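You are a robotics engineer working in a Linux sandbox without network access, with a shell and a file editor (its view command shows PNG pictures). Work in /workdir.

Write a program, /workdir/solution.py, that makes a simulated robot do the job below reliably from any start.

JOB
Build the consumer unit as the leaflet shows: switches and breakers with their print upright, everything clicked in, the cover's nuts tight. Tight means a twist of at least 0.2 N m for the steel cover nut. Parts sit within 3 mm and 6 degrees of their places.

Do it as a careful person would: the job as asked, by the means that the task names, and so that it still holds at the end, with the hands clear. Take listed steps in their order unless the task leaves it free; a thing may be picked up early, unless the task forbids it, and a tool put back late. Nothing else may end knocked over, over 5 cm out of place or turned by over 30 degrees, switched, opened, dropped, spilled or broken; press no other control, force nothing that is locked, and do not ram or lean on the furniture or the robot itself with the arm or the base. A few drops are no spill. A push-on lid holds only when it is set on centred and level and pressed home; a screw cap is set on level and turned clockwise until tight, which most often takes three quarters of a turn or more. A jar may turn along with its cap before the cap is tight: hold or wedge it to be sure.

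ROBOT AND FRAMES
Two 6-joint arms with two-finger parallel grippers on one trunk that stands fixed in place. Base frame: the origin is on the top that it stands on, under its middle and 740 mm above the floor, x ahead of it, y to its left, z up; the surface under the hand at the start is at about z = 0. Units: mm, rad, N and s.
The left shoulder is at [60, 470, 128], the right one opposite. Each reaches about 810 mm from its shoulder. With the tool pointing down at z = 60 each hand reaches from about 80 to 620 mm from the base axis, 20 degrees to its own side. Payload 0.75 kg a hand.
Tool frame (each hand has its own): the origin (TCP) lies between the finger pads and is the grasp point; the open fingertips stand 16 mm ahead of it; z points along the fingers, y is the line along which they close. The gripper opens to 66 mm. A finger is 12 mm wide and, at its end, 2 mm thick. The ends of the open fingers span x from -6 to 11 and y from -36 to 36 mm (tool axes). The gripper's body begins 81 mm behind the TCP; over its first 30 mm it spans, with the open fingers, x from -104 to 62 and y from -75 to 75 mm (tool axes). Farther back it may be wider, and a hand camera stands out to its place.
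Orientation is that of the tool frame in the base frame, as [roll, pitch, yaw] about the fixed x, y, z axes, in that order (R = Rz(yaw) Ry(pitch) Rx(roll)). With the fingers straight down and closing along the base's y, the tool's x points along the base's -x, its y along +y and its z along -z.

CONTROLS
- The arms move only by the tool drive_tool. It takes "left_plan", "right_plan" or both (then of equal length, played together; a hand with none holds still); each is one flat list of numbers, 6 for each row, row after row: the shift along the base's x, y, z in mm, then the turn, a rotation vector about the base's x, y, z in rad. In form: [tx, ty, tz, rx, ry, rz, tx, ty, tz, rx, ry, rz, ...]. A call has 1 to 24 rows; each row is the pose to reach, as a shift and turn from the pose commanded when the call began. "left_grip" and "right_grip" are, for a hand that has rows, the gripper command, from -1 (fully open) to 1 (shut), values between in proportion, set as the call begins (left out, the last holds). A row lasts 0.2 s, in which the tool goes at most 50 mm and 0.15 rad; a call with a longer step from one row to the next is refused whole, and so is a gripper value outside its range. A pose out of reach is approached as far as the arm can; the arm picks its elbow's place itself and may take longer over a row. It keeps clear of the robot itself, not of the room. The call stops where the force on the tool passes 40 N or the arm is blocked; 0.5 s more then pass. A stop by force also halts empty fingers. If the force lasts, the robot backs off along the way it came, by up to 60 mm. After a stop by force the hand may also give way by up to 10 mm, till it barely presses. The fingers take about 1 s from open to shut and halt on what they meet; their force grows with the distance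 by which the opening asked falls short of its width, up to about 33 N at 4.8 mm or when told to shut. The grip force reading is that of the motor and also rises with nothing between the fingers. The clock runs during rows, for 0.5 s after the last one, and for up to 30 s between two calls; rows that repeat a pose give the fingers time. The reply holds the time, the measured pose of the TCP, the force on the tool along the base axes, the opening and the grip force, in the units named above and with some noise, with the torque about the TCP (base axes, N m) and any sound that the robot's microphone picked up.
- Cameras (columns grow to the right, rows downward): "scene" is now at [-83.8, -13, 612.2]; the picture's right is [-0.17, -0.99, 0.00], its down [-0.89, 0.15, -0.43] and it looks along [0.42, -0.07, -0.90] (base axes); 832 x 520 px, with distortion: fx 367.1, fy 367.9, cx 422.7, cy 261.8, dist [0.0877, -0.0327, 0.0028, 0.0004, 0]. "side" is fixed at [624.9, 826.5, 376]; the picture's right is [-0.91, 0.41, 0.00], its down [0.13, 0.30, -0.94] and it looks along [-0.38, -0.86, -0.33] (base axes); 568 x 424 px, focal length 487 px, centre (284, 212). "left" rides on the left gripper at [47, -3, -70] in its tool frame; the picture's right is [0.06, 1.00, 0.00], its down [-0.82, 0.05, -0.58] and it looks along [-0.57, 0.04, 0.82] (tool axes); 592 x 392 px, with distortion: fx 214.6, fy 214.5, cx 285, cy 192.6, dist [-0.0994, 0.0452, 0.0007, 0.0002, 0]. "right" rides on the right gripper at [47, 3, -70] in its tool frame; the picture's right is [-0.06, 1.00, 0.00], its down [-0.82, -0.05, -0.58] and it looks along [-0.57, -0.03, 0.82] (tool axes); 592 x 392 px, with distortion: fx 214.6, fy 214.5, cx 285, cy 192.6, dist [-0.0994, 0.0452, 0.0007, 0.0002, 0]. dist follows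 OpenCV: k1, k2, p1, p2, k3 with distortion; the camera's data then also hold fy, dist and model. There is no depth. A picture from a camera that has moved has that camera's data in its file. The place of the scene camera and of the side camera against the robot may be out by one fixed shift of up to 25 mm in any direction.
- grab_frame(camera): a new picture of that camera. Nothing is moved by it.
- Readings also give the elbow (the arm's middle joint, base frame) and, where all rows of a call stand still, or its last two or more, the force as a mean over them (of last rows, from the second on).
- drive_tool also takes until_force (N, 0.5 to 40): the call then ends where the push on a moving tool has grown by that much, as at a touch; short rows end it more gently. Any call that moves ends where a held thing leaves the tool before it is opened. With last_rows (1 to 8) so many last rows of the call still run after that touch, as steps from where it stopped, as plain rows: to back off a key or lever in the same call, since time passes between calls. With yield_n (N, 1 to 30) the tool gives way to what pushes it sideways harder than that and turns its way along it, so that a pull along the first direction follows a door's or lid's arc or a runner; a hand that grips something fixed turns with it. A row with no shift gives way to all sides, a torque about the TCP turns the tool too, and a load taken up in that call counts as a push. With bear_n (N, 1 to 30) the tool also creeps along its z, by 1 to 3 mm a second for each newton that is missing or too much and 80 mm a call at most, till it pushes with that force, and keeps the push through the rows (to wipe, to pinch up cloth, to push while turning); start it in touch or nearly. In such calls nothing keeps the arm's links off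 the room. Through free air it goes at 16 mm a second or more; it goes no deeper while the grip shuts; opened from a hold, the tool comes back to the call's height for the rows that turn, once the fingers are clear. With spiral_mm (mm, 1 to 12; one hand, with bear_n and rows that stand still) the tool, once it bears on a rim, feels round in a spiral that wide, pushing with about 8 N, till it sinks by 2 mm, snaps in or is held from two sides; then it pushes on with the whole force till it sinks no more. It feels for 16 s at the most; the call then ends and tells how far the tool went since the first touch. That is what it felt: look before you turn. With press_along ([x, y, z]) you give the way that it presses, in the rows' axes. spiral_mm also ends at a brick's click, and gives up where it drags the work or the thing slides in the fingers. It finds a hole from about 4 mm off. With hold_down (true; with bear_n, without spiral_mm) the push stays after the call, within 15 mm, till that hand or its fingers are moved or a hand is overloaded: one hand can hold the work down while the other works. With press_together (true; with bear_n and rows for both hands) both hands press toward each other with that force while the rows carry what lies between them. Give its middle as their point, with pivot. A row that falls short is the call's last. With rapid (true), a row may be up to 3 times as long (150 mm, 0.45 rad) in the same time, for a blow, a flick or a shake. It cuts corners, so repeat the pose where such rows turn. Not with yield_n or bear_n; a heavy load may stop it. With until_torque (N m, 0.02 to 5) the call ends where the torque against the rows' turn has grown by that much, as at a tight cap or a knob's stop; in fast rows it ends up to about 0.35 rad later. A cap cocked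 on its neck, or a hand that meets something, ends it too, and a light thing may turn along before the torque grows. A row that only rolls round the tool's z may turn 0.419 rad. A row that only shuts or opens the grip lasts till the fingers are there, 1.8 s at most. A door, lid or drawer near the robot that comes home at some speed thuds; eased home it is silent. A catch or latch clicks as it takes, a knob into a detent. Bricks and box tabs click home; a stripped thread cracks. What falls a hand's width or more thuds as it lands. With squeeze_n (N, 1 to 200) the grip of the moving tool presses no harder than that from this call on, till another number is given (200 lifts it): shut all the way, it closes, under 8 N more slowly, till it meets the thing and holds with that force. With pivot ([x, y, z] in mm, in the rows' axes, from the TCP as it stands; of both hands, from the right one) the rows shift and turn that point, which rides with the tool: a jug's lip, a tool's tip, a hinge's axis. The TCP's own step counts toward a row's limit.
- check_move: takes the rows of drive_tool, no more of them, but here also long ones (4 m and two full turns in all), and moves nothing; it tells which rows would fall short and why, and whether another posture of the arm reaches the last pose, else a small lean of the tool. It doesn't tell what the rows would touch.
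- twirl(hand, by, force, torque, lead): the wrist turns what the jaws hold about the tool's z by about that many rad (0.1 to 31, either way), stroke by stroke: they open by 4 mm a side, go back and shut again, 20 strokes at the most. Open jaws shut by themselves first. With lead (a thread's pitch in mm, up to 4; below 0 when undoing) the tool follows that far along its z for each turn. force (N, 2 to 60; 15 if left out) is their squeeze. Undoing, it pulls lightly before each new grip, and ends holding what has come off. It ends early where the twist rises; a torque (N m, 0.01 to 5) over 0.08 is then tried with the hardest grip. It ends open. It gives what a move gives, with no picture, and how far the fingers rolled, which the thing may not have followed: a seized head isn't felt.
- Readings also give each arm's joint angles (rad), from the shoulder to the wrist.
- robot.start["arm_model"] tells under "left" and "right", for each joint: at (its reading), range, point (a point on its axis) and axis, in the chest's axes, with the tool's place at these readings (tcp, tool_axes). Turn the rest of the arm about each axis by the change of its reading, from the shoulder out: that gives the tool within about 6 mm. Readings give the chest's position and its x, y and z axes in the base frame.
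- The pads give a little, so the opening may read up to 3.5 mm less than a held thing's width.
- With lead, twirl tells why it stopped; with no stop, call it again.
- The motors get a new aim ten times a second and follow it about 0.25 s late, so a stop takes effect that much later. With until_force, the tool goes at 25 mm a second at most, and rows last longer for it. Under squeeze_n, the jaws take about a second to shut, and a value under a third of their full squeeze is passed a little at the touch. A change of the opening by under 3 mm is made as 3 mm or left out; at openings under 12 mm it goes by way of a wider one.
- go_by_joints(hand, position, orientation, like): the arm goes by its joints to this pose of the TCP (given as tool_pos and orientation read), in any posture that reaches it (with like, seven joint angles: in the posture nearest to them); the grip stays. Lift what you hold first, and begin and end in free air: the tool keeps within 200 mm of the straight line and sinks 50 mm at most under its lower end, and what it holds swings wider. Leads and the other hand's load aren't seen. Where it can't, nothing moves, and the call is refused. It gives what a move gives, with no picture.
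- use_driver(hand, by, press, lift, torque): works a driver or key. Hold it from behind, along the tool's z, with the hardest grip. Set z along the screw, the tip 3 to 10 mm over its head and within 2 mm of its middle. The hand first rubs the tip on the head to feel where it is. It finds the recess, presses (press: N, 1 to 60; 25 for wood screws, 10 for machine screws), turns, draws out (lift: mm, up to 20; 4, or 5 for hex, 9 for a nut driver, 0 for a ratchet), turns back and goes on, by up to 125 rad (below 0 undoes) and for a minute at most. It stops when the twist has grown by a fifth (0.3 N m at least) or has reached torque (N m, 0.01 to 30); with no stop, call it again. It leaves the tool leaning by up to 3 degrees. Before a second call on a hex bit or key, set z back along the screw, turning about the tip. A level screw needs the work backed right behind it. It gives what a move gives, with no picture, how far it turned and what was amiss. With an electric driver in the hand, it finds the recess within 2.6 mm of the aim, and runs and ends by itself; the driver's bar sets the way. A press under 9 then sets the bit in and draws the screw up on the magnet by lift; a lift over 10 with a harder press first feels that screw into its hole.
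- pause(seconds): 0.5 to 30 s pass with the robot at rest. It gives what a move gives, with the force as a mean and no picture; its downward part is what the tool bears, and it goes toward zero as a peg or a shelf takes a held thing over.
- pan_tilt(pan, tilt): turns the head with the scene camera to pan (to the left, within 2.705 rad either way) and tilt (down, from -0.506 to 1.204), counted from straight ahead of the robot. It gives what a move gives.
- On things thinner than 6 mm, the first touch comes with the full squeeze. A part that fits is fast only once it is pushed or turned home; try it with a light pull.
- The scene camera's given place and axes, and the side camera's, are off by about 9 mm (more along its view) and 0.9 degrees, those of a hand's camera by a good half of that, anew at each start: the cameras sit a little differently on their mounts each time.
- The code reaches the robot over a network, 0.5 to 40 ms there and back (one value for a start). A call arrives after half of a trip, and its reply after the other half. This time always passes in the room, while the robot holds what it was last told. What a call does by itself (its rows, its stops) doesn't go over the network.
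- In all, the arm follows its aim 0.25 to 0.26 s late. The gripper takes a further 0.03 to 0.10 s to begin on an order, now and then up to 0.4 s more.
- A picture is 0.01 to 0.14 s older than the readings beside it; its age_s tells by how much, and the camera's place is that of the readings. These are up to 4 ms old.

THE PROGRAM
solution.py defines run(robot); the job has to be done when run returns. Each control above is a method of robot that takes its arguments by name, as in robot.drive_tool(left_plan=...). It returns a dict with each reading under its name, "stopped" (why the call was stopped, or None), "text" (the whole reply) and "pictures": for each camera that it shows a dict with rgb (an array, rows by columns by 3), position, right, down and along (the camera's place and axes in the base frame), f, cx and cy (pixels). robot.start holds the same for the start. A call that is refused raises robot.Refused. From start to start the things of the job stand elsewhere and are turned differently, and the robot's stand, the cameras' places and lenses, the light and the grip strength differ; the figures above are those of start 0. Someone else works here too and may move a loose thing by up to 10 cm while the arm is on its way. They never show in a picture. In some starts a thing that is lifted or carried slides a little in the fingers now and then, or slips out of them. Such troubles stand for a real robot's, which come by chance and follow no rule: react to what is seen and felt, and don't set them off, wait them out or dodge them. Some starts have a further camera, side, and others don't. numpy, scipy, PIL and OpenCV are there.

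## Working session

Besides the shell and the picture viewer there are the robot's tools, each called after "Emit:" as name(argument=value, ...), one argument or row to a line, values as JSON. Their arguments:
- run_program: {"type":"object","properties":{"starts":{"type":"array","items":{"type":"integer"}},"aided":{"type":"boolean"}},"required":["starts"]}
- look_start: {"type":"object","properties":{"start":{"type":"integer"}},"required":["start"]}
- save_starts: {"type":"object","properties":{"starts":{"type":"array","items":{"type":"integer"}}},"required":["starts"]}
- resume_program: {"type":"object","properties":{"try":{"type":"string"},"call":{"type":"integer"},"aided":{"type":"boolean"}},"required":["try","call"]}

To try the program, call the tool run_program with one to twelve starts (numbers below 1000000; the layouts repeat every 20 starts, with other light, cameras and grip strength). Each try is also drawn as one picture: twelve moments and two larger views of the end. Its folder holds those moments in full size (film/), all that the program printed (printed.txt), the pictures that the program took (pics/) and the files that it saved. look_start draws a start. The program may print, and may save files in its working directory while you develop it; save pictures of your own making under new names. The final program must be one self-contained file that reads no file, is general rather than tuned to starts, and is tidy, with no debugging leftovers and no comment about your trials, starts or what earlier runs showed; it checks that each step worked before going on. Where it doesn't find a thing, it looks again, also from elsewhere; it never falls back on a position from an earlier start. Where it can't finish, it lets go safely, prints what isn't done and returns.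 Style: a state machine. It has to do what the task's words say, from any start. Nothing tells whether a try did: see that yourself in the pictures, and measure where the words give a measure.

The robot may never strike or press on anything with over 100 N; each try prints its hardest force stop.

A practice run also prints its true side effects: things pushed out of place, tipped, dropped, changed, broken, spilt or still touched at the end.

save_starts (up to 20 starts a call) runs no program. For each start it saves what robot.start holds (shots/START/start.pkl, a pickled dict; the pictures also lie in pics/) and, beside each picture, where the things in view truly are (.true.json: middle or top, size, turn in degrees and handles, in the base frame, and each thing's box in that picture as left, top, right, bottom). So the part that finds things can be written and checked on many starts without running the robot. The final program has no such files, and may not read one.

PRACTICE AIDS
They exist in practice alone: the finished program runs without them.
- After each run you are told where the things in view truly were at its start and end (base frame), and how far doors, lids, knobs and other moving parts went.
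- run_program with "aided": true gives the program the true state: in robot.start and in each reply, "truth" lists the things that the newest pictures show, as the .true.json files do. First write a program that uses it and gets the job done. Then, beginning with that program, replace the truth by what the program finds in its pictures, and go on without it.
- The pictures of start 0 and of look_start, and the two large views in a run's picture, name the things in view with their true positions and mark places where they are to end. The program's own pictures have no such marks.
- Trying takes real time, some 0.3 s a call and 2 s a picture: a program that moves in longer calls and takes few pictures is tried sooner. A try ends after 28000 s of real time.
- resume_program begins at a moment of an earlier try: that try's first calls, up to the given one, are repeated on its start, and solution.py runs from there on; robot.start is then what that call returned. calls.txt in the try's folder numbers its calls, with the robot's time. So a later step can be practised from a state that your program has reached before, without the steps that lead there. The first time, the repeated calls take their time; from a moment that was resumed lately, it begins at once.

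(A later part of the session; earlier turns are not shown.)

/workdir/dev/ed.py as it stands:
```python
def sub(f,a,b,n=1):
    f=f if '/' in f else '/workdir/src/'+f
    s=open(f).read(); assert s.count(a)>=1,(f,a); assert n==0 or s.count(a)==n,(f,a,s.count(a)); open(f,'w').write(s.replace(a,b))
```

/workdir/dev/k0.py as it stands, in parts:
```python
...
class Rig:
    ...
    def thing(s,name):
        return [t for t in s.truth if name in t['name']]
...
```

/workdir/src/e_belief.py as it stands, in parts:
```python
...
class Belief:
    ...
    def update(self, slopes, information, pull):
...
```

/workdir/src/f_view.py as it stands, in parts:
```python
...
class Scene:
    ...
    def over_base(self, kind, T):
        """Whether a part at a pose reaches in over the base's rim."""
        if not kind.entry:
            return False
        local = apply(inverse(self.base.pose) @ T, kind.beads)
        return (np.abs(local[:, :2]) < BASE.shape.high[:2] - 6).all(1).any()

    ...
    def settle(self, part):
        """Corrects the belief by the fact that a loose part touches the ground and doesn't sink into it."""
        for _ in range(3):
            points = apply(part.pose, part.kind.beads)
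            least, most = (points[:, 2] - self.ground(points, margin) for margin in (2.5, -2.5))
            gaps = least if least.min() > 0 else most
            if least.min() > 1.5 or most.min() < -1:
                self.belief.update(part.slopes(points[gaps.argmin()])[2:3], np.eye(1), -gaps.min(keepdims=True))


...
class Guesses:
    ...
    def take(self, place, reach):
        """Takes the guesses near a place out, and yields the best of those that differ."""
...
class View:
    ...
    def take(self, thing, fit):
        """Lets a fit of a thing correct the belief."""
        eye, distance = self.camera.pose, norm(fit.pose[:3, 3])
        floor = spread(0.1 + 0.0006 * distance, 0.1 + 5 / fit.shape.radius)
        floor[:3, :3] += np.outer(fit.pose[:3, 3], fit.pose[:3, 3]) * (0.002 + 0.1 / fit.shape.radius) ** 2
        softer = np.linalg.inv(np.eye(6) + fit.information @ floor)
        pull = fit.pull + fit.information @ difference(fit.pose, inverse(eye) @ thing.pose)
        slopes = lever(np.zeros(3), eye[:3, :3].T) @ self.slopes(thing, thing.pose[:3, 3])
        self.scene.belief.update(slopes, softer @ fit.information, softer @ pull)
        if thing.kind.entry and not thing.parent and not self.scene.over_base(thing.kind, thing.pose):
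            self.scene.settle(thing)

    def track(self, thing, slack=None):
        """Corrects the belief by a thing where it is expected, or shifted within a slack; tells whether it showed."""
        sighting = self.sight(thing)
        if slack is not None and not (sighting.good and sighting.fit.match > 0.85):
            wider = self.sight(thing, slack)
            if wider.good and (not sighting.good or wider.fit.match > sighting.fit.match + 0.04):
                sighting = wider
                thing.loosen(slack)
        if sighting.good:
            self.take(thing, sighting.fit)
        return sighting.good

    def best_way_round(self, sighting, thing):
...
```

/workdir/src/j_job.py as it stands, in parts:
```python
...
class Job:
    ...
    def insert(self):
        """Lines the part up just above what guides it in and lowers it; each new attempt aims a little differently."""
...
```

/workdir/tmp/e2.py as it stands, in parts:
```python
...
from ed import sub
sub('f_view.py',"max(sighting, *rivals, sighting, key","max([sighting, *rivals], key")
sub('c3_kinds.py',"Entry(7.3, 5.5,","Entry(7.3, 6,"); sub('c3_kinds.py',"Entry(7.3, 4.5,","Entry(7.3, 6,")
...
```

```bash
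cd /workdir; cat dev/devrun.py dev/hooks.py dev/x_stock.py dev/replay.py dev/ckpt.py dev/ed.py dev/mk.py; cat solution.py
```

```text
"""dev wrapper: runs the src with logging; solution.py is a stub while developing"""
import os,sys,time,pickle,traceback,re
os.environ['OMP_NUM_THREADS']=os.environ['OPENBLAS_NUM_THREADS']='1'
sys.path.insert(0,'/workdir/dev')
import mk,watch
class Rec:
    def __init__(s,robot,f):
        s._r=robot; s.Refused=robot.Refused; s.start=robot.start; s.f=f; s.n=0; s.last=robot.start; s.truth=robot.start.get('truth'); s.t=robot.start.get('t',0); s.dump('start',{},robot.start)
    def dump(s,name,args,reply):
        if s.f is None: return
        r=dict(reply); r['pictures']={c:{k:v for k,v in p.items() if k!='rgb'} for c,p in reply.get('pictures',{}).items()}
        pickle.dump((name,args,r),s.f); s.f.flush()
    def __getattr__(s,name):
        def call(**a):
            try: r=getattr(s._r,name)(**a)
            except s.Refused as e:
                s.dump(name,a,{'refused':str(e)}); raise
            s.n+=1; s.dump(name,a,r); s.truth=r.get('truth') or s.truth
            if 't' in r: s.last=r; s.t=r['t']
            return r
        return call
def main(robot,script,seconds=4000):
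    watch.watchdog(seconds); real=sys.stdout; sys.stdout=open('out.txt','w',buffering=1); t=time.process_time()
    ns={'START':int(re.search(r'start(\d+)',os.getcwd()).group(1))}
    try:
        open('src.py','w').write(mk.source()); exec(compile(mk.source(),'src.py','exec'),ns)
        ns['ROBOT']=Rec(robot,open('replies.pkl','wb'))
        for f in ('/workdir/dev/hooks.py',script):
            open('dev_'+os.path.basename(f),'w').write(open(f).read()); exec(compile(open(f).read(),f,'exec'),ns)
        ns['experiment'](ns['ROBOT'])
    except Exception: traceback.print_exc(file=sys.stdout)
    finally:
        print('END cpu %.0f'%(time.process_time()-t)); sys.stdout.flush(); sys.stdout=real
"""logging hooks, exec'd in the src namespace (ROBOT = recording robot)"""
import time as _time, pickle as _pickle
np.set_printoptions(suppress=True,precision=1,linewidth=200,floatmode='fixed')
KEY={'base':BASE,'cover':COVER,'grommet':GROMMET,'busbar':BUSBAR,'earth':EARTH_BAR,'neutral':NEUTRAL_BAR,'main':MAIN_SWITCH,'trip':TRIP_SWITCH,'yellow b':YELLOW,'blue b':BLUE,'green b':GREEN,'blanking':BLANK}
def kind_of(t): return next((k for a,k in KEY.items() if a in t['name']),None)
def fs(d): return '[%.1f %.1f %.1f|%.1f %.1f %.1f]'%(*d[:3],*np.degrees(d[3:]))
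def true_of(thing):
    c=[t for t in ROBOT.truth or [] if kind_of(t) and kind_of(t).name==thing.kind.name]
    return min(c,key=lambda t:norm(thing.middle-t['centre'])) if c else None
def vs_truth(thing):
    t=true_of(thing)
    return '' if t is None else 'err%s tilt %.0f/%.0f'%(thing.middle-t['centre'],np.degrees(np.arccos(np.clip(thing.pose[2,2],-1,1))),t['tilt'])
def wrap(cls,name):
    old=getattr(cls,name)
    def deco(f):
        @functools.wraps(old)
        def new(*a,**k): return f(old,*a,**k)
        setattr(cls,name,new)
    return deco
for _n in [n for n in vars(Job) if n in 'prepare calibrate survey choose search inspect plan pick set_down hand_over seat insert lift press tighten release check recover give_up finish make_room'.split()]:
    @wrap(Job,_n)
    def _(old,self):
        if 'ON_STATE' in globals(): ON_STATE(self,old.__name__)
        c=_time.process_time(); print('== %s  #%d t%.0f'%(old.__name__,ROBOT.n,ROBOT.t),self.part.kind.name if self.part and old.__name__ not in('choose','survey','search','calibrate') else '')
        try: return old(self)
        finally:
            if old.__name__=='plan' and self.move:
                m=self.move; print('   ->',m.action,m.arm.side,'grip z',m.grip.tool[:3,2],'w',m.grip.width,'tilt %.0f'%np.degrees(np.arccos(-m.station.tool[2,2])),'at',m.station.tool[:3,3],'tight %.1f'%m.station.empty.tightest,'q',np.degrees(joints_for(m.arm.side,m.station.tool)).round())
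            if _time.process_time()-c>3: print('   cpu %.1f'%(_time.process_time()-c))
@wrap(View,'sight')
def _(old,self,thing,*a,**k):
    s=old(self,thing,*a,**k); keep(self,s); return s
SIGHTS=[]; KEEP=1
def keep(view,s):
    s.n=ROBOT.n; SIGHTS.append(s); del SIGHTS[:-KEEP]
    if KEEP>1:
        import copy; s.picture=copy.copy(view.picture); s.picture.maps={}
@wrap(View,'track')
def _(old,self,thing,*a,**k):
    before=inverse(self.camera.pose)@thing.pose; ok=old(self,thing,*a,**k); s=SIGHTS[-1]; d=difference(inverse(self.camera.pose)@thing.pose,before); R=before[:3,:3].T
    print('   %s #%d %s m%.2f c%.2f n%.0f'%('track' if ok else 'LOST ',ROBOT.n,thing.kind.name[:8],s.fit.match,s.surface.match,s.fit.support),fs(np.r_[R@d[:3],R@d[3:]]),vs_truth(thing)); return ok
@wrap(View,'adopt')
def _(old,self,s,*a,**k):
    th=old(self,s,*a,**k); keep(self,s)
    print('   adopt #%d %s m%.2f c%.2f n%.0f'%(ROBOT.n,s.kind.name,s.fit.match,s.surface.match,s.fit.support),th.middle,vs_truth(th)); return th
@wrap(Arm,'align')
def _(old,self,frame,goal,*a,**k):
    n=ROBOT.n; R=lever(np.zeros(3),goal[:3,:3].T); d=R@difference(frame.pose,goal); r=old(self,frame,goal,*a,**k)
    print('   align',fs(d),'->',fs(R@difference(frame.pose,goal)),'%d nudges'%(ROBOT.n-n)); return r
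@wrap(Arm,'bear')
def _(old,self,*a,**k):
    p=self.tool.pose[:3,3].copy(); r=old(self,*a,**k); print('   bear %.0f'%a[-1],'read',self.force,'|%.0f|'%norm(self.force),'moved',self.tool.pose[:3,3]-p,r or ''); return r
@wrap(Arm,'jaws')
def _(old,self,w,*a,**k):
    r=old(self,w,*a,**k)
    if w==0: print('   shut',self.opening)
    return r
@wrap(Rig,'call')
def _(old,self,control,**k):
    r=old(self,control,**k); h=[l for l in r['text'].splitlines() if l.startswith('heard')]
    if r.get('stopped') or h: print('   !! #%d'%ROBOT.n,control,r.get('stopped') or '',h)
    return r
def dump_scene(scene,name='scene.pkl'):
    _pickle.dump([(t.kind.name,t.pose) for t in [scene.bench]+scene.things],open(name,'wb'))
_ff=find_fingers
def find_fingers(picture,opening,guess):
    f=_ff(picture,opening,guess); print('   fingers m%.2f'%f.match,fs(difference(f.pose,guess))); return f
@wrap(Arm,'lower')
def _(old,self,frame,goal,*a,**k):
    r=old(self,frame,goal,*a,**k); R=lever(np.zeros(3),goal[:3,:3].T); print('   lower',fs(R@difference(frame.pose,goal)),'read',self.force); return r
def in_base(thing):
    t=true_of(thing); b=[t for t in ROBOT.truth or [] if kind_of(t) is BASE]
    if not t or not b: return ''
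    W=pose(rot_z(radians(b[0]['yaw'])),(*b[0]['centre'][:2],9)); return 'TRUE in base %s tilt %s yaw %s base %s %s'%(apply(inverse(W),t['centre'])-thing.kind.shape.middle,t['tilt'],t['yaw'],b[0]['centre'],b[0]['yaw'])

@wrap(Arm,'roll')
def _(old,self,to,**k):
    r=old(self,to,**k)
    if to>-2: print('   roll %.2f -> %.2f twist %.2f'%(to,self.linkage.q[5],self.twist),'pos',self.tool.pose[:3,3],'f',self.force,'w',self.opening)
    return r
@wrap(Job,'is_in')
def _(old,self,part):
    r=old(self,part)
    if part.parent and norm(self.off_seat(part)[:3])<40: print('   is_in',r,fs(self.off_seat(part)),in_base(part))
    return r
@wrap(Scene,'build_in')
def _(old,self,part):
    print('   BUILT',part.kind.name,fs(difference(part.local,min(self.steps[0][1]@part.kind.same,key=lambda T:norm(T-part.local)))),in_base(part)); return old(self,part)
@wrap(View,'best_way_round')
def _(old,self,s,thing):
    r=old(self,s,thing)
    if r is not s: print('   flipped %s m%.2f %.0f -> %s m%.2f %.0f'%(s.kind.name,s.fit.match,s.merit,r.kind.name,r.fit.match,r.merit))
    return r
@wrap(View,'find_again')
def _(old,self,thing,radius):
    r=old(self,thing,radius)
    if not r: print('   NOT FOUND again #%d'%ROBOT.n,thing.kind.name,radius,thing.middle,vs_truth(thing))
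    return r
"""inspect every part, compare with the truth, dump the scene"""
def experiment(robot):
    job=Job(robot); scene=job.scene; state=job.prepare
    for _ in range(6):
        if scene.base and all(a.calibrated for a in job.rig.arms): break
        state=state()
    print('MISSING',[(k.name,scene.missing(k)) for f in FAMILIES for k in f if scene.missing(k)])
    for part in sorted(scene.parts,key=lambda p:-p.middle[1]):
        job.part=part; state=job.inspect
        for _ in range(4):
            try: state=state()
            except Setback as e: print('Setback',e); break
            if state.__name__!='inspect': break
    job.rig.park(); job.survey()
    print('MISSING',[(k.name,scene.missing(k)) for f in FAMILIES for k in f if scene.missing(k)])
    for part in scene.parts:
        t=true_of(part); print('FINAL',part.kind.name,part.middle,vs_truth(part),'yaw %.0f/%s'%(np.degrees(heading(part.pose[:3,0])),t and t['yaw']),len(part.vantages))
    dump_scene(scene,'/workdir/tmp/scene%d.pkl'%(START%20))
"""offline replay of a dev run: ns=replay(run, upto=call) runs the present src on the recorded replies"""
import os,sys,pickle,re,glob,traceback
os.environ['OMP_NUM_THREADS']=os.environ['OPENBLAS_NUM_THREADS']='1'
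sys.path.insert(0,'/workdir/dev')
import mk,devrun,cv2,numpy as np
class Done(BaseException): pass
class Tape:
    class Refused(Exception): pass
    def __init__(s,run,upto,loose):
        s.run=run; s.R=mk.replies(run); s.i=0; s.n=0; s.upto=upto; s.start=s.R[0][2]; s.loose=loose
        s.files=sorted((f for f in glob.glob(f'/workdir/runs/{run}/pics/*.png') if '/000_' not in f),key=lambda f:int(os.path.basename(f).split('_')[0]))
    def __getattr__(s,name):
        def call(**a):
            if s.i+1>=len(s.R) or s.n>=s.upto: raise Done()
            n,b,r=s.R[s.i+1]
            if s.loose and name!='grab_frame':
                if n=='grab_frame': return dict(s.last,text='')
            while s.loose and name=='grab_frame' and n!=name:
                s.i+=1; s.n+='refused' not in r
                if 'refused' not in r:
                    s.last=r
                    for arm in s.arms(): arm.read(r)
                if s.i+1>=len(s.R): raise Done()
                n,b,r=s.R[s.i+1]
            if n!=name or a.get('camera')!=b.get('camera'): print('DIVERGED at',s.n+1,name,a.get('camera'),'vs',n,b.get('camera')); raise Done()
            s.i+=1
            if 'refused' in r: raise s.Refused(r['refused'])
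            s.n+=1; s.last=r if 't' in r else getattr(s,'last',None)
            s.lastfile=s.files[0] if s.files else None
            r=dict(r,pictures={c:dict(p,rgb=cv2.imread(s.files.pop(0))[...,::-1].copy()) for c,p in r['pictures'].items()})
            return r
        return call
def replay(run,upto=10**6,old=False,keep=60,quiet=0,script=None,pre=None,loose=True):
    d=f'/workdir/runs/{run}'; ns={'START':int(re.search(r'start(\d+)',run).group(1))}; os.chdir('/workdir/tmp')
    if old: exec(compile(open(d+'/src.py').read(),d+'/src.py','exec'),ns)
    else: mk.load_src(ns)
    tape=Tape(run,upto,loose); ns['ROBOT']=rec=devrun.Rec(tape,None)
    class Count:
        def __get__(s,o,t): return tape.n
        def __set__(s,o,v): pass
    rec.__class__=type('R',(devrun.Rec,),{'n':Count()})
    if pre: pre(ns)
    exec(open('/workdir/dev/hooks.py').read(),ns); ns['KEEP']=keep
    init=ns['Job'].__init__
    def grab(self,*a): init(self,*a); ns['JOB']=self
    ns['Job'].__init__=grab; tape.arms=lambda: ns['JOB'].rig.arms
    f=script or [f for f in glob.glob(d+'/dev_x*.py')][0]; exec(compile(open(f).read(),f,'exec'),ns)
    import builtins
    ns['print']=lambda *a,**k: builtins.print(*a,**k) if tape.n>=quiet else None
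    try: ns['experiment'](rec)
    except Done: pass
    os.chdir('/workdir'); return ns
def draw(ns,sights,size=(520,380),cols=3,pad=20,gamma=None):
    from mont import montage
    ims=[];L=[]
    for s in sights:
        pic=s.picture; f=s.fit
        a=pic.project(ns['apply'](f.pose,f.shape.hull)); lo=np.clip(a.min(0)-pad,0,(pic.width-30,pic.height-30)); hi=np.clip(a.max(0)+pad,lo+30,(pic.width,pic.height))
        sc=min(size[0]/(hi-lo)[0],size[1]/(hi-lo)[1],6)
        import copy; q=copy.copy(pic)
        if gamma: q.rgb=(np.clip(pic.rgb,0,255)/255)**gamma*255
        ims.append(mk.overlay(q,[f],sc,(*lo,*hi))[:size[1],:size[0]]); L.append('%s %s m%.2f'%(getattr(s,'n',''),s.kind.name[:6],f.match))
    montage(ims,cols=cols,labels=L,out='/workdir/tmp/a.png')
"""python3 dev/ckpt.py RUN CALL [STATE]: replays RUN with its own src to the state that begins at CALL -> tmp/ckpt_<start>.pkl ; load(ns,robot) restores it"""
import sys,pickle; sys.path.insert(0,'/workdir/dev')
def names(ns):
    d={('cls',k):v for k,v in ns.items() if isinstance(v,type) and getattr(v,'__module__','') in ('builtins','__main__',None,'') and k[0].isupper() and k not in ('Rotation','ConvexHull')}
    d.update({('cls',k):ns[k] for k in ('Grip','Move') if k in ns})
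    d.update({('kind',k.name):k for f in ns['FAMILIES']+((ns['BENCH'],),) for k in f}); return d
def dump(ns,job,state,path):
    ids={id(v):k for k,v in names(ns).items()}; ids[id(job.rig.robot)]=('robot',)
    for k in [k for k,v in vars(job).items() if callable(v)]: delattr(job,k)
    class P(pickle.Pickler):
        def persistent_id(s,o): return ids.get(id(o))
    with open(path,'wb') as f: P(f).dump((job,state))
def load(ns,robot,path=None):
    d=names(ns); d[('robot',)]=robot
    class U(pickle.Unpickler):
        def persistent_load(s,k): return d[tuple(k)]
    return U(open(path or '/workdir/tmp/ckpt_%d.pkl'%ns['START'],'rb')).load()
if __name__=='__main__':
    from replay import *
    run,n=sys.argv[1],int(sys.argv[2]); want=sys.argv[3:]
    def pre(ns):
        def on_state(job,name):
            if ns['ROBOT'].n==n and (not want or name in want):
                dump(ns,job,name,'/workdir/tmp/ckpt_%d.pkl'%ns['START']); print('saved',name,n); raise Done()
        ns['ON_STATE']=on_state
    replay(run,n+1,keep=1,old=True,pre=pre,loose=False,quiet=10**6)
def sub(f,a,b,n=1):
    f=f if '/' in f else '/workdir/src/'+f
    s=open(f).read(); assert s.count(a)>=1,(f,a); assert n==0 or s.count(a)==n,(f,a,s.count(a)); open(f,'w').write(s.replace(a,b))
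"""loads the src parts as one namespace"""
import glob,sys,pickle,os,re
sys.path.insert(0,'/workdir/dev')
def source(upto='z'):
    return ''.join(open(f).read() for f in sorted(glob.glob('/workdir/src/*.py')) if os.path.basename(f)[0]<=upto)
def load_src(ns,upto='z'):
    for f in sorted(glob.glob('/workdir/src/*.py')):
        if os.path.basename(f)[0]<=upto: exec(compile(open(f).read(),f,'exec'),ns)
def load(run):
    import cv2,numpy as np
    L=pickle.load(open(f'/workdir/runs/{run}/log.pkl','rb'))
    for e in L: e['pic']['rgb']=cv2.imdecode(np.frombuffer(e['pic']['rgb'],np.uint8),1)[...,::-1].copy()
    return L
def overlay(pic,fits,sc=2,crop=None,pad=25):
    import cv2,numpy as np
    im=cv2.resize(np.clip(pic.rgb,0,255).astype(np.uint8),None,fx=sc,fy=sc,interpolation=cv2.INTER_CUBIC); allp=[]
    for f in fits:
        o=f.outline
        if not len(o): continue
        px=pic.project(o.points@f.pose[:3,:3].T+f.pose[:3,3]); allp.append(px)
        hits=getattr(f,'hits',np.zeros(len(px)))
        if len(hits)!=len(px): hits=np.zeros(len(px))
        for p,hh,w in zip(px,hits,o.weight):
            c=((0,255,0) if w>.5 else (0,220,255)) if hh>.5 else (255,0,255)
            cv2.circle(im,tuple(np.round(((p+.5)*sc-.5)*8).astype(int)),7,c,-1,cv2.LINE_AA,3)
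    if crop=='auto' and allp:
        a=np.vstack(allp); lo=np.maximum(a.min(0)-pad,0); hi=a.max(0)+pad; crop=(*lo,*hi)
    if crop is not None and crop!='auto': im=im[int(crop[1]*sc):int(crop[3]*sc),int(crop[0]*sc):int(crop[2]*sc)]
    return im
def replies(run):
    out=[]; f=open(f'/workdir/runs/{run}/replies.pkl','rb')
    while True:
        try: out.append(pickle.load(f))
        except Exception: return out
import sys
sys.path.insert(0, '/workdir/dev')
import devrun
def run(robot):
    devrun.main(robot, '/workdir/dev/x_stock.py', 2400)
```

```bash
cd /workdir; cat > tmp/e1.py <<'EOF'
import sys; sys.path.insert(0,'/workdir/dev')
from ed import sub
sub('f_view.py','''        self.scene.belief.update(slopes, softer @ fit.information, softer @ pull)
        if thing.kind.entry and not thing.parent and not self.scene.over_base(thing.kind, thing.pose):
            self.scene.settle(thing)
''','''        self.scene.belief.update(slopes, softer @ fit.information, softer @ pull)
''')
sub('f_view.py','''            self.take(thing, sighting.fit)
        return sighting.good''','''            self.take(thing, sighting.fit)
            self.scene.settle(thing)
        return sighting.good''')
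sub('f_view.py','''        self.take(thing, sighting.fit)
        return thing''','''        self.take(thing, sighting.fit)
        scene.settle(thing)
        return thing''')
sub('f_view.py','''doesn't sink into it."""
        for _ in range(3):''','''doesn't sink into it."""
        if not part.kind.entry or part.parent or self.over_base(part.kind, part.pose):
            return
        for _ in range(3):''')
EOF
python3 tmp/e1.py; cat runs/018_start20/out.txt | head -50; cat dev/mock.py; python3 -m pyflakes --version 2>&1 | head -1
```

```text
== prepare  #0 t0 
   adopt #4 bench m0.85 c0.77 n573 [444.0 -51.3 135.9] 
   adopt #4 base m0.96 c0.96 n483 [383.8 -51.6  51.5] err[ 16.8 -16.6  -0.5] tilt 0/0
   adopt #4 cover m0.97 c0.98 n340 [ 366.6 -376.8   43.0] err[ 13.6 -16.8  -0.0] tilt 0/0
   adopt #4 main switch m0.99 c0.94 n114 [454.1 324.1  46.0] err[ 19.1 -16.9   0.0] tilt 0/0
   adopt #4 main switch m0.98 c0.97 n64 [550.1 262.2  26.6] err[115.1 -78.8 -19.4] tilt 90/0
   adopt #4 yellow breaker m0.99 c0.90 n92 [331.9 138.6  46.0] err[ 17.9 -15.4   0.0] tilt 0/0
   adopt #4 green breaker m0.97 c0.91 n88 [330.3 288.7  46.0] err[ 19.3 -15.3   0.0] tilt 0/0
   adopt #4 blue breaker m0.99 c0.92 n90 [331.3 188.8  46.0] err[ 18.3 -15.2   0.0] tilt 0/0
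   adopt #4 blanking module m0.98 c0.95 n44 [ 434.9 -244.0   17.6] err[ 14.9 -17.0  -0.4] tilt 90/90
   adopt #4 green breaker m0.98 c0.92 n78 [456.4 194.9  46.1] err[ 18.4 -16.1   0.1] tilt 0/0
   adopt #4 yellow breaker m0.99 c0.91 n90 [331.2 239.0  46.0] err[ 19.2 -15.0   0.0] tilt 0/0
   adopt #4 blue breaker m0.99 c0.92 n85 [330.3 339.2  46.0] err[ 20.3 -14.8   0.0] tilt 0/0
   adopt #4 busbar m0.94 c0.87 n62 [ 170.0 -163.6   11.5] err[ 16.0 -14.6  -1.5] tilt 17/20
   adopt #4 earth bar m0.98 c0.91 n59 [191.6  -0.1  14.9] err[ 17.6 -14.1  -0.1] tilt 90/90
   adopt #4 neutral bar m0.92 c0.85 n83 [192.1 134.1  18.2] err[ 17.1 -14.9   3.2] tilt 100/90
   adopt #4 grommet m0.80 c0.87 n22 [452.8 270.5  23.1] err[ 16.8 -18.5   3.1] tilt 90/0
   adopt #4 nut m0.94 c0.89 n12 [ 669.7 -413.9   14.6] 
   adopt #4 nut m0.99 c0.84 n23 [272.2  71.9  14.6] 
   adopt #4 nut m0.97 c0.89 n12 [ 668.4 -387.1   14.6] 
   adopt #4 nut m0.96 c0.88 n13 [ 670.4 -347.9   14.6] 
   adopt #4 nut m0.96 c0.89 n11 [ 668.9 -324.7   14.6] 
   adopt #4 nut m0.98 c0.80 n21 [ 325.8 -248.2   14.6] 
   cpu 3.6
== choose  #4 t6 
== calibrate  #4 t6 
   fingers m0.97 [-3.3 0.4 -6.1|-0.3 0.3 -0.0]
Traceback (most recent call last):
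  File "/workdir/dev/devrun.py", line 30, in main
    ns['experiment'](ns['ROBOT'])
    ~~~~~~~~~~~~~~~~^^^^^^^^^^^^^
  File "/workdir/dev/x_stock.py", line 6, in experiment
    state=state()
  File "/workdir/dev/hooks.py", line 17, in new
    def new(*a,**k): return f(old,*a,**k)
                            ~^^^^^^^^^^^^
  File "/workdir/dev/hooks.py", line 25, in _
    try: return old(self)
                ~~~^^^^^^
  File "src.py", line 2112, in calibrate
    if self.rig.look(arm).track(base):
       ~~~~~~~~~~~~~^^^^^
  File "src.py", line 2036, in look
    view.take(arm.tool, fit)
    ~~~~~~~~~^^^^^^^^^^^^^^^
  File "src.py", line 1310, in take
    if thing.kind.entry and not thing.parent and not self.scene.over_base(thing.kind, thing.pose):
       ^^^^^^^^^^
AttributeError: 'Frame' object has no attribute 'kind'
END cpu 5
"""kinematic mock: python3 dev/mock.py N.. runs the whole job on tmp/sceneN.pkl with oracle vision"""
import os,sys,pickle,time,traceback,io,contextlib
os.environ['OMP_NUM_THREADS']=os.environ['OPENBLAS_NUM_THREADS']='1'
sys.path.insert(0,'/workdir/dev')
import mk,numpy as np
from scipy.spatial.transform import Rotation
def make(N):
    ns={'START':N}; mk.load_src(ns); G=type('G',(),ns); G=type('G',(),{k:staticmethod(v) if callable(v) and not isinstance(v,type) else v for k,v in ns.items() if not k.startswith('__')})
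    start=pickle.load(open(f'/workdir/shots/{N%20}/start.pkl','rb')); rng=np.random.default_rng(N)
    class Robot:
        class Refused(Exception): pass
        def __init__(s):
            s.start=start; s.n=0; s.t=0; s.truth=None; s.pics=0; s.lag=G.Lag(); s.job=None
            s.cmd={a:G.pose(Rotation.from_euler('xyz',start[a+'_orientation']).as_matrix(),start[a+'_tool_pos']) for a in ('left','right')}
            s.q={a:G.joints_for(a,T) for a,T in s.cmd.items()}; s.w={'left':66.,'right':66.}; s.heard=''
        def go(s,a,T):
            aim=G.joints_for(a,T); loads=G.Posture(a,aim).loads()
            lo,hi=aim-s.lag.at(loads,np.ones(6)),aim-s.lag.at(loads,-np.ones(6)); q=np.clip(s.q[a],lo,hi)
            s.q[a]=q+(q!=s.q[a])*rng.normal(size=6)*0.002
        def reply(s):
            s.n+=1; r={'t':s.t,'stopped':None,'text':s.heard,'pictures':{}}; s.heard=''
            for a in s.q:
                T=G.Posture(a,s.q[a]).tool; r.update({a+'_tool_pos':T[:3,3],a+'_orientation':Rotation.from_matrix(T[:3,:3]).as_euler('xyz'),a+'_force':[0,0,0],a+'_ft_torque':[0,0,0],a+'_gripper_width':s.w[a],a+'_grasp_force':0})
            return r
        def drive_tool(s,**k):
            for a in s.q:
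                if a+'_plan' in k:
                    rows=np.reshape(k[a+'_plan'],(-1,6)); T0=last=s.cmd[a]; assert len(rows)<=24
                    for row in rows:
                        T=G.nudged(T0,row); d=G.difference(T,last); assert np.linalg.norm(d[:3])<=50 and np.linalg.norm(d[3:])<=(.15 if np.linalg.norm(d[:3])>1e-6 else .419),d
                        s.go(a,T); last=T
                    s.cmd[a]=last; dt=0.2*len(rows)+.5
                    if a+'_grip' in k:
                        w=(1-k[a+'_grip'])*33; m=s.job.move; dt+=0.5
                        s.w[a]=w if w>1 else (m.taker.grip if m.taker and m.taker.arm.side==a else m.grip).width-1
            s.t+=dt; return s.reply()
        def go_by_joints(s,hand,position,orientation,like):
            s.cmd[hand]=G.pose(Rotation.from_euler('xyz',orientation).as_matrix(),position); s.go(hand,s.cmd[hand]); s.t+=2; return s.reply()
        def twirl(s,**k): s.t+=20; s.w[k['hand']]=34; s.heard='stopped: the twist rose'; return s.reply()
        def pause(s,seconds): s.t+=seconds; return s.reply()
        def pan_tilt(s,**k): s.t+=1; return s.reply()
    R=ns['ROBOT']=Robot(); exec(open('/workdir/dev/hooks.py').read(),ns)
    class FakeView:
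        def __init__(s,*a): pass
        def track(s,*a,**k): return True
        def find_again(s,*a,**k): return True
        def take_stock(s,*a,**k): pass
        def follow_up(s,*a,**k): pass
        def surface(s,*a): return type('S',(),{'match':1})
        def sight(s,*a,**k): return type('S',(),{'good':False})
        def best_way_round(s,a,b): return a
    def look(self,*a,**k): R.pics+=1; return FakeView()
    G.Rig.look=G.Rig.overview=look
    def fakebear(self,f): R.t+=1.1; self.rig.clicks+=self.held.kind.entry.clicks
    G.Arm.bear=fakebear
    def tighten(self): R.t+=60; return self.release
    G.Job.tighten=tighten
    job=R.job=G.Job(R); kinds={k.name:k for f in G.FAMILIES+((G.BENCH,G.BASE),) for k in f}; sc=job.scene
    for name,T in pickle.load(open(f'/workdir/tmp/scene{N}.pkl','rb')):
        th=G.Thing(sc.belief,kinds[name],T,G.spread((.01,.01,5),.01) if kinds[name].entry else G.spread(.01,.01))
        if name in('bench','base'): setattr(sc,name,th)
        elif G.on_table(th.middle): sc.parts.append(th); sc.settle(th)
    def prepare():
        for a in job.rig.arms: a.jump(a.home); a.calibrated=True
        return job.choose
    job.prepare=prepare
    def skip():
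        print('SKIP',job.wanted.name); sc.steps.pop(0); job.spent.clear(); job.clicks=None
        for a in job.rig.arms:
            if a.held: sc.parts.remove(a.held); a.held=None; R.w[a.side]=66; a.jump(a.home)
        return job.choose if sc.steps else None
    job.search=job.recover=skip
    return ns,G,job,R
if __name__=='__main__':
    for N in map(int,sys.argv[1:]):
        ns,G,job,R=make(N); buf=io.StringIO(); c=time.process_time()
        with contextlib.redirect_stdout(buf):
            try: job.run()
            except Exception: traceback.print_exc(file=sys.stdout)
        txt=buf.getvalue(); open(f'/workdir/tmp/mock{N}.txt','w').write(txt); line=''
        for l in txt.splitlines():
            if l.startswith('== inspect'): line+=' | '+l.split(None,4)[4][:4]+' '
            elif l.startswith('   ->'): w=l.split(); line+={'pick':'p','set_down':'d','hand_over':'h','seat':'S'}.get(w[1],w[1])+w[2][0].upper()+l.split('tilt ')[1].split()[0]+' '
            elif l.startswith(('Setback','SKIP')) or 'Error' in l: line+='<'+l[:70]+'> '
        print(N,'t%.0f calls %d pics %d cpu %.0f'%(R.t,R.n,R.pics,time.process_time()-c),line,flush=True)
python3.13: No module named pyflakes
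```

Emit:
run_program(
  starts=[20],
  aided=true,
)

```text
start 20: the program ran to its end; ended at 105 s after 58 calls; force stops 0; side effects: none; picture: runs/019_start20/film.png
truly, at the start (base frame, mm): consumer unit base middle [367.0, -35.0, 52.0], turned -89.0 degrees; orange busbar middle [154.0, -149.0, 13.0], turned -99.0 degrees; white front cover middle [353.0, -360.0, 43.0], turned 1.0 degrees; cable grommet middle [493.0, 415.0, 14.0], turned -176.0 degrees; cable grommet middle [436.0, 289.0, 20.0], turned 113.0 degrees; blue neutral bar middle [175.0, 149.0, 15.0], turned -49.0 degrees; green earth bar middle [174.0, 14.0, 15.0], turned 79.0 degrees; red main switch middle [435.0, 341.0, 46.0], turned -89.0 degrees; black trip switch middle [531.0, 280.0, 27.0], turned 68.0 degrees; yellow breaker middle [312.0, 254.0, 46.0], turned -89.0 degrees; yellow breaker middle [314.0, 154.0, 46.0], turned -89.0 degrees; blue breaker middle [310.0, 354.0, 46.0], turned -89.0 degrees; blue breaker middle [313.0, 204.0, 46.0], turned -89.0 degrees; green breaker middle [311.0, 304.0, 46.0], turned -89.0 degrees; green breaker middle [438.0, 211.0, 46.0], turned -89.0 degrees; grey blanking module middle [420.0, -227.0, 18.0], turned -128.0 degrees
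truly, at the end (base frame, mm): consumer unit base middle [367.0, -35.0, 52.0], turned -89.0 degrees; orange busbar middle [154.0, -149.0, 13.0], turned -99.0 degrees; white front cover middle [353.0, -360.0, 43.0], turned 1.0 degrees; cable grommet middle [493.0, 415.0, 14.0], turned -176.0 degrees; cable grommet middle [436.0, 289.0, 20.0], turned 113.0 degrees; blue neutral bar middle [175.0, 149.0, 15.0], turned -49.0 degrees; green earth bar middle [174.0, 14.0, 15.0], turned 79.0 degrees; red main switch middle [435.0, 341.0, 46.0], turned -89.0 degrees; black trip switch middle [531.0, 280.0, 27.0], turned 68.0 degrees; yellow breaker middle [312.0, 254.0, 46.0], turned -89.0 degrees; yellow breaker middle [314.0, 154.0, 46.0], turned -89.0 degrees; blue breaker middle [310.0, 354.0, 46.0], turned -89.0 degrees; blue breaker middle [313.0, 204.0, 46.0], turned -89.0 degrees; green breaker middle [311.0, 304.0, 46.0], turned -89.0 degrees; green breaker middle [438.0, 211.0, 46.0], turned -89.0 degrees; grey blanking module middle [420.0, -227.0, 18.0], turned -128.0 degrees
```

```bash
cd /workdir; sed -n '25,400p' runs/019_start20/out.txt | cut -c1-170
```

```text
== calibrate  #4 t7 
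   fingers m0.97 [-3.3 0.4 -6.0|-0.3 0.3 -0.1]
   track #6 base m0.93 c0.96 n518 [8.5 -20.6 12.3|-2.1 -5.3 4.7] err[ 2.7  1.6 -0.5] tilt 0/0
== choose  #6 t16 
== calibrate  #6 t16 
   fingers m0.94 [-1.0 -3.5 3.1|-0.1 0.0 0.1]
   track #9 base m0.91 c0.96 n472 [1.7 3.2 -0.6|3.2 -2.3 4.3] err[ 0.8  3.4 -0.4] tilt 0/0
MISSING [('main switch', -1), ('trip switch', 1), ('blanking module', -1), ('grommet', 1), ('nut', -2)]
== inspect  #9 t24 blue breaker
   adopt #12 blue breaker m0.98 c0.92 n206 [303.5 357.6  46.0] err[-6.5  3.6 -0.0] tilt 0/0
   track #12 green br m0.97 c0.95 n161 [0.9 -6.8 0.2|0.1 -0.0 -0.4] err[-5.0  2.8  0.1] tilt 0/0
== inspect  #12 t29 main switch
   adopt #14 main switch m0.95 c0.95 n233 [429.0 347.0  46.0] err[-6.0  6.0 -0.0] tilt 0/0
   track #14 main swi m0.92 c0.96 n126 [-0.5 0.7 1.4|-0.2 0.1 -0.2] err[ 90.9 -54.3 -19.4] tilt 90/0
   LOST  #14 grommet m0.69 c0.95 n30 [0.0 0.0 0.0|0.0 0.0 0.0] err[-9.0  2.3  3.1] tilt 90/0
   adopt #14 grommet m0.81 c0.90 n33 [430.0 294.6  19.4] err[-6.0  5.6 -0.6] tilt 0/0
== inspect  #14 t32 green breaker
   adopt #16 green breaker m0.98 c0.92 n203 [303.1 306.2  46.0] err[-7.9  2.2  0.0] tilt 0/0
   track #16 blue bre m0.97 c0.91 n127 [1.0 -1.1 0.7|-0.1 0.5 -0.4] err[-6.4  2.7  0.3] tilt 0/0
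   track #16 yellow b m0.96 c0.94 n168 [0.4 -0.6 -0.1|0.0 0.1 -0.1] err[-7.3  3.0  0.1] tilt 0/0
   track #16 blue bre m0.98 c0.93 n198 [-0.5 -0.5 -0.3|0.1 0.2 0.1] err[-9.4  3.9 -0.1] tilt 0/0
== inspect  #16 t35 grommet
   adopt #18 grommet m0.87 c0.96 n51 [427.2 298.5  19.4] err[-8.8  9.5 -0.6] tilt 0/0
   track #18 main swi m0.98 c0.97 n228 [-1.6 -0.8 0.5|0.3 -0.7 -0.5] err[-10.6   8.0   0.1] tilt 0/0
   track #18 main swi m0.95 c0.99 n190 [0.3 1.0 0.9|-0.2 -0.1 0.5] err[ 87.4 -51.7 -19.1] tilt 90/0
   track #18 green br m0.96 c0.95 n303 [1.1 -0.2 -0.3|0.5 -0.4 -0.1] err[-8.3  7.0 -0.1] tilt 0/0
== inspect  #18 t41 grommet
   adopt #20 grommet m0.86 c0.96 n50 [427.2 296.8  19.4] err[-8.8  7.8 -0.6] tilt 0/0
   track #20 main swi m0.98 c0.98 n228 [0.1 0.1 0.2|0.0 -0.1 -0.0] err[-10.6   8.1   0.2] tilt 0/0
   track #20 main swi m0.95 c0.99 n181 [-0.1 0.1 0.1|-0.0 0.0 0.1] err[ 87.4 -51.5 -19.1] tilt 90/0
   track #20 green br m0.96 c0.95 n303 [0.1 0.1 -0.1|0.1 -0.2 -0.0] err[-8.3  7.0 -0.2] tilt 1/0
== inspect  #20 t43 grommet
   adopt #22 grommet m0.86 c0.96 n50 [427.0 297.2  19.4] err[-9.0  8.2 -0.6] tilt 0/0
   track #22 main swi m0.98 c0.98 n227 [-0.0 -0.0 0.2|0.0 -0.0 -0.1] err[-10.6   8.1   0.3] tilt 0/0
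   track #22 main swi m0.94 c0.99 n182 [-0.1 0.1 0.1|-0.0 -0.0 0.1] err[ 87.3 -51.4 -19.1] tilt 90/0
   track #22 green br m0.96 c0.95 n302 [-0.1 -0.0 -0.1|0.0 -0.0 -0.0] err[-8.4  7.0 -0.2] tilt 1/0
== inspect  #22 t45 main switch
   adopt #25 trip switch m0.86 c0.92 n215 [522.3 289.1  26.6] err[-8.7  9.1 -0.4] tilt 90/90
   track #25 main swi m0.92 c0.88 n419 [1.0 0.2 -0.6|0.2 0.2 0.5] err[-10.4   8.1   0.3] tilt 0/0
   track #25 green br m0.92 c0.95 n71 [0.0 -1.4 0.4|-0.2 -0.0 -0.4] err[-8.1  6.8 -0.2] tilt 1/0
== inspect  #25 t52 yellow breaker
   adopt #27 yellow breaker m0.97 c0.92 n205 [303.5 259.3  46.0] err[-8.5  5.3  0.0] tilt 0/0
   track #27 blue bre m0.97 c0.94 n166 [-0.4 0.4 -0.0|0.1 0.1 -0.1] err[-7.7  4.6  0.3] tilt 0/0
   track #27 green br m0.98 c0.91 n200 [-0.2 -0.0 0.2|0.1 0.2 0.5] err[-9.7  5.2 -0.0] tilt 0/0
   track #27 yellow b m0.89 c0.94 n96 [0.3 0.0 0.3|0.1 0.3 -0.3] err[-7.1  4.2  0.2] tilt 0/0
== inspect  #27 t56 green breaker
   adopt #29 green breaker m0.96 c0.92 n202 [429.7 218.5  46.1] err[-8.3  7.5  0.1] tilt 0/0
   track #29 grommet m0.82 c0.97 n55 [-0.6 -0.2 -0.7|-0.3 -0.1 -0.6] err[-8.9  8.0 -0.7] tilt 0/0
== inspect  #29 t58 blue breaker
   adopt #31 blue breaker m0.95 c0.91 n202 [304.7 209.6  46.1] err[-8.3  5.6  0.1] tilt 0/0
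   track #31 yellow b m0.94 c0.88 n191 [-0.3 -0.2 0.1|-0.1 -0.3 -0.3] err[-9.0  5.5  0.0] tilt 0/0
   track #31 yellow b m0.96 c0.93 n170 [-0.5 0.2 -0.2|-0.1 0.2 0.5] err[-7.3  4.7  0.2] tilt 0/0
   track #31 green br m0.97 c0.93 n275 [-0.3 0.1 -0.2|-0.0 0.1 -0.2] err[-7.8  7.8  0.1] tilt 0/0
== inspect  #31 t61 yellow breaker
   adopt #33 yellow breaker m0.98 c0.92 n205 [306.9 159.1  46.0] err[-7.1  5.1  0.0] tilt 0/0
   track #33 base m0.97 c0.95 n387 [0.1 0.4 1.9|-0.0 -0.4 0.2] err[-3.3  5.3 -0.3] tilt 0/0
   track #33 blue bre m0.97 c0.90 n196 [-0.4 0.2 -0.0|0.1 0.2 0.1] err[-7.9  4.9  0.0] tilt 0/0
== inspect  #33 t63 neutral bar
   adopt #35 neutral bar m0.99 c0.88 n146 [168.5 152.3  16.2] err[-6.5  3.3  1.2] tilt 91/90
== inspect  #35 t66 nut
   adopt #37 nut m0.85 c0.86 n49 [244.3  90.2  14.6] 
   track #37 earth ba m0.80 c0.80 n110 [0.5 -3.5 0.7|-0.8 1.6 4.5] err[-4.3  2.7 -0.5] tilt 89/90
== inspect  #37 t68 earth bar
   adopt #39 earth bar m0.93 c0.90 n183 [168.8  17.3  14.5] err[-5.2  3.3 -0.5] tilt 99/90
== inspect  #39 t71 busbar
   adopt #42 busbar m0.97 c0.78 n185 [ 150.6 -144.3   12.7] err[-3.4  4.7 -0.3] tilt 19/20
== inspect  #42 t80 blanking module
   adopt #44 blanking module m0.99 c0.99 n132 [ 417.7 -221.9   17.7] err[-2.3  5.1 -0.3] tilt 90/90
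== inspect  #44 t83 nut
   adopt #46 nut m0.90 c0.94 n47 [ 307.5 -224.2   14.3] 
   track #46 base m0.89 c0.98 n376 [-1.1 -0.2 -0.1|-0.0 -0.5 -0.1] err[-3.9  5.0 -0.0] tilt 0/0
   track #46 blanking m0.92 c0.99 n80 [0.6 -0.6 -1.5|0.3 0.1 0.3] err[-2.8  4.5 -0.1] tilt 90/90
== inspect  #46 t85 blanking module
   NOT FOUND again #48 blanking module 20 [ 646.8 -286.6   42.1] err[226.8 -59.6  24.1] tilt 0/90
   NOT FOUND again #48 blanking module 130 [ 646.8 -286.6   42.1] err[226.8 -59.6  24.1] tilt 0/90
== inspect  #48 t89 blanking module
   NOT FOUND again #50 blanking module 20 [ 646.8 -286.6   42.1] err[226.8 -59.6  24.1] tilt 0/90
   NOT FOUND again #50 blanking module 130 [ 646.8 -286.6   42.1] err[226.8 -59.6  24.1] tilt 0/90
== inspect  #50 t92 cover
   adopt #52 cover m0.99 c1.00 n496 [ 350.0 -357.3   43.1] err[-3.0  2.7  0.1] tilt 0/0
== inspect  #52 t96 nut
   NOT FOUND again #54 nut 20 [ 653.8 -366.1   14.6] 
   adopt #54 nut m0.82 c0.96 n37 [ 656.7 -321.8   22.0] 
   LOST  #54 nut m0.68 c0.95 n39 [0.0 0.0 0.0|0.0 0.0 0.0] 
   NOT FOUND again #54 nut 130 [ 654.4 -401.9   14.6] 
== inspect  #54 t99 nut
   adopt #56 nut m0.79 c0.96 n39 [ 667.2 -398.7   14.4] 
== survey  #57 t105 
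   track #58 nut m0.86 c0.77 n14 [-0.9 -1.4 5.4|0.2 0.0 -0.0] 
   track #58 nut m0.97 c0.78 n19 [0.5 -2.0 1.0|0.0 0.0 0.5] 
   adopt #58 nut m0.92 c0.89 n12 [ 655.5 -360.7   14.6] 
   adopt #58 nut m0.95 c0.90 n12 [ 653.3 -296.2   14.6] 
   adopt #58 nut m0.85 c0.91 n12 [677.2 387.1  21.3] 
MISSING [('grommet', 1), ('nut', -5)]
FINAL cover [ 348.8 -359.0   43.1] err[-4.2  1.0  0.1] tilt 0/0 yaw 2/1.0 1
FINAL main switch [424.7 347.8  46.1] err[-10.3   6.8   0.1] tilt 0/0 yaw -88/-89.0 1
FINAL trip switch [522.1 288.0  26.6] err[-8.9  8.0 -0.4] tilt 90/90 yaw 61/68.0 1
FINAL blue breaker [304.4 208.0  46.0] err[-8.6  4.0  0.0] tilt 0/0 yaw -88/-89.0 1
FINAL blanking module [ 417.7 -224.4   18.0] err[-2.3  2.6 -0.0] tilt 90/90 yaw 141/-128.0 1
FINAL green breaker [300.9 308.5  45.9] err[-10.1   4.5  -0.1] tilt 0/0 yaw -88/-89.0 1
FINAL yellow breaker [302.6 258.3  46.0] err[-9.4  4.3  0.0] tilt 0/0 yaw -88/-89.0 1
FINAL blue breaker [298.9 359.0  45.9] err[-11.1   5.0  -0.1] tilt 0/0 yaw -88/-89.0 1
FINAL yellow breaker [306.0 158.1  46.0] err[-8.0  4.1 -0.0] tilt 0/0 yaw -88/-89.0 1
FINAL green breaker [429.4 217.4  46.1] err[-8.6  6.4  0.1] tilt 0/0 yaw -88/-89.0 1
FINAL busbar [ 150.5 -147.7   12.2] err[-3.5  1.3 -0.8] tilt 19/20 yaw 82/-99.0 1
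FINAL earth bar [167.4  16.9  14.5] err[-6.6  2.9 -0.5] tilt 99/90 yaw 81/79.0 1
FINAL neutral bar [167.7 151.7  16.3] err[-7.3  2.7  1.3] tilt 91/90 yaw -46/-49.0 1
FINAL grommet [427.1 295.7  19.3] err[-8.9  6.7 -0.7] tilt 0/0 yaw 4/113.0 3
FINAL nut [243.2  89.4  14.7]  yaw 3/None 1
FINAL nut [ 664.5 -400.4   14.4]  yaw -20/None 1
FINAL nut [ 655.6 -322.6   22.0]  yaw 37/None 1
FINAL nut [ 306.4 -228.3   14.5]  yaw 7/None 1
FINAL nut [ 655.5 -360.7   14.6]  yaw 8/None 0
FINAL nut [ 653.3 -296.2   14.6]  yaw 6/None 0
FINAL nut [677.2 387.1  21.3]  yaw -132/None 0
END cpu 20
```

```bash
cd /workdir; ls runs/019_start20/pics | head -40 | tr '\n' ' '; cat dev/mont.py
```

```text
000_left.json 000_left.png 000_right.json 000_right.png 000_scene.json 000_scene.png 000_side.json 000_side.png 005_scene.json 005_scene.png 008_left.json 008_left.png 012_right.json 012_right.png 016_left.json 016_left.png 018_left.json 018_left.png 021_left.json 021_left.png 024_left.json 024_left.png 026_left.json 026_left.png 028_left.json 028_left.png 032_left.json 032_left.png 035_left.json 035_left.png 037_left.json 037_left.png 040_left.json 040_left.png 042_left.json 042_left.png 044_left.json 044_left.png 047_left.json 047_left.png import sys; sys.path.insert(0,'/workdir/dev')
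import numpy as np,cv2,pickle
def montage(ims,out='/workdir/tmp/a.png',cols=2,labels=None):
    h=max(i.shape[0] for i in ims); w=max(i.shape[1] for i in ims); rows=-(-len(ims)//cols)
    M=np.zeros((rows*h,cols*w,3),np.uint8)
    for k,i in enumerate(ims):
        i=np.ascontiguousarray(i).copy()
        if labels: cv2.putText(i,str(labels[k]),(4,16),0,0.55,(255,255,0),2)
        M[k//cols*h:k//cols*h+i.shape[0],k%cols*w:k%cols*w+i.shape[1]]=i
    cv2.imwrite(out,M[...,::-1])
if __name__=='__main__':
    from k0 import load
    L=load(sys.argv[1]); idx=eval(sys.argv[2]); sc=float(sys.argv[3]) if len(sys.argv)>3 else 1; cols=int(sys.argv[4]) if len(sys.argv)>4 else 2
    crop=eval(sys.argv[5]) if len(sys.argv)>5 else (0,0,2000,2000)
    montage([cv2.resize(L[i]['pic']['rgb'][crop[1]:crop[3],crop[0]:crop[2]],None,fx=sc,fy=sc,interpolation=cv2.INTER_CUBIC if sc>=1 else cv2.INTER_AREA) for i in idx],cols=cols,labels=[f"{i} {L[i]['tag']}" for i in idx])
```

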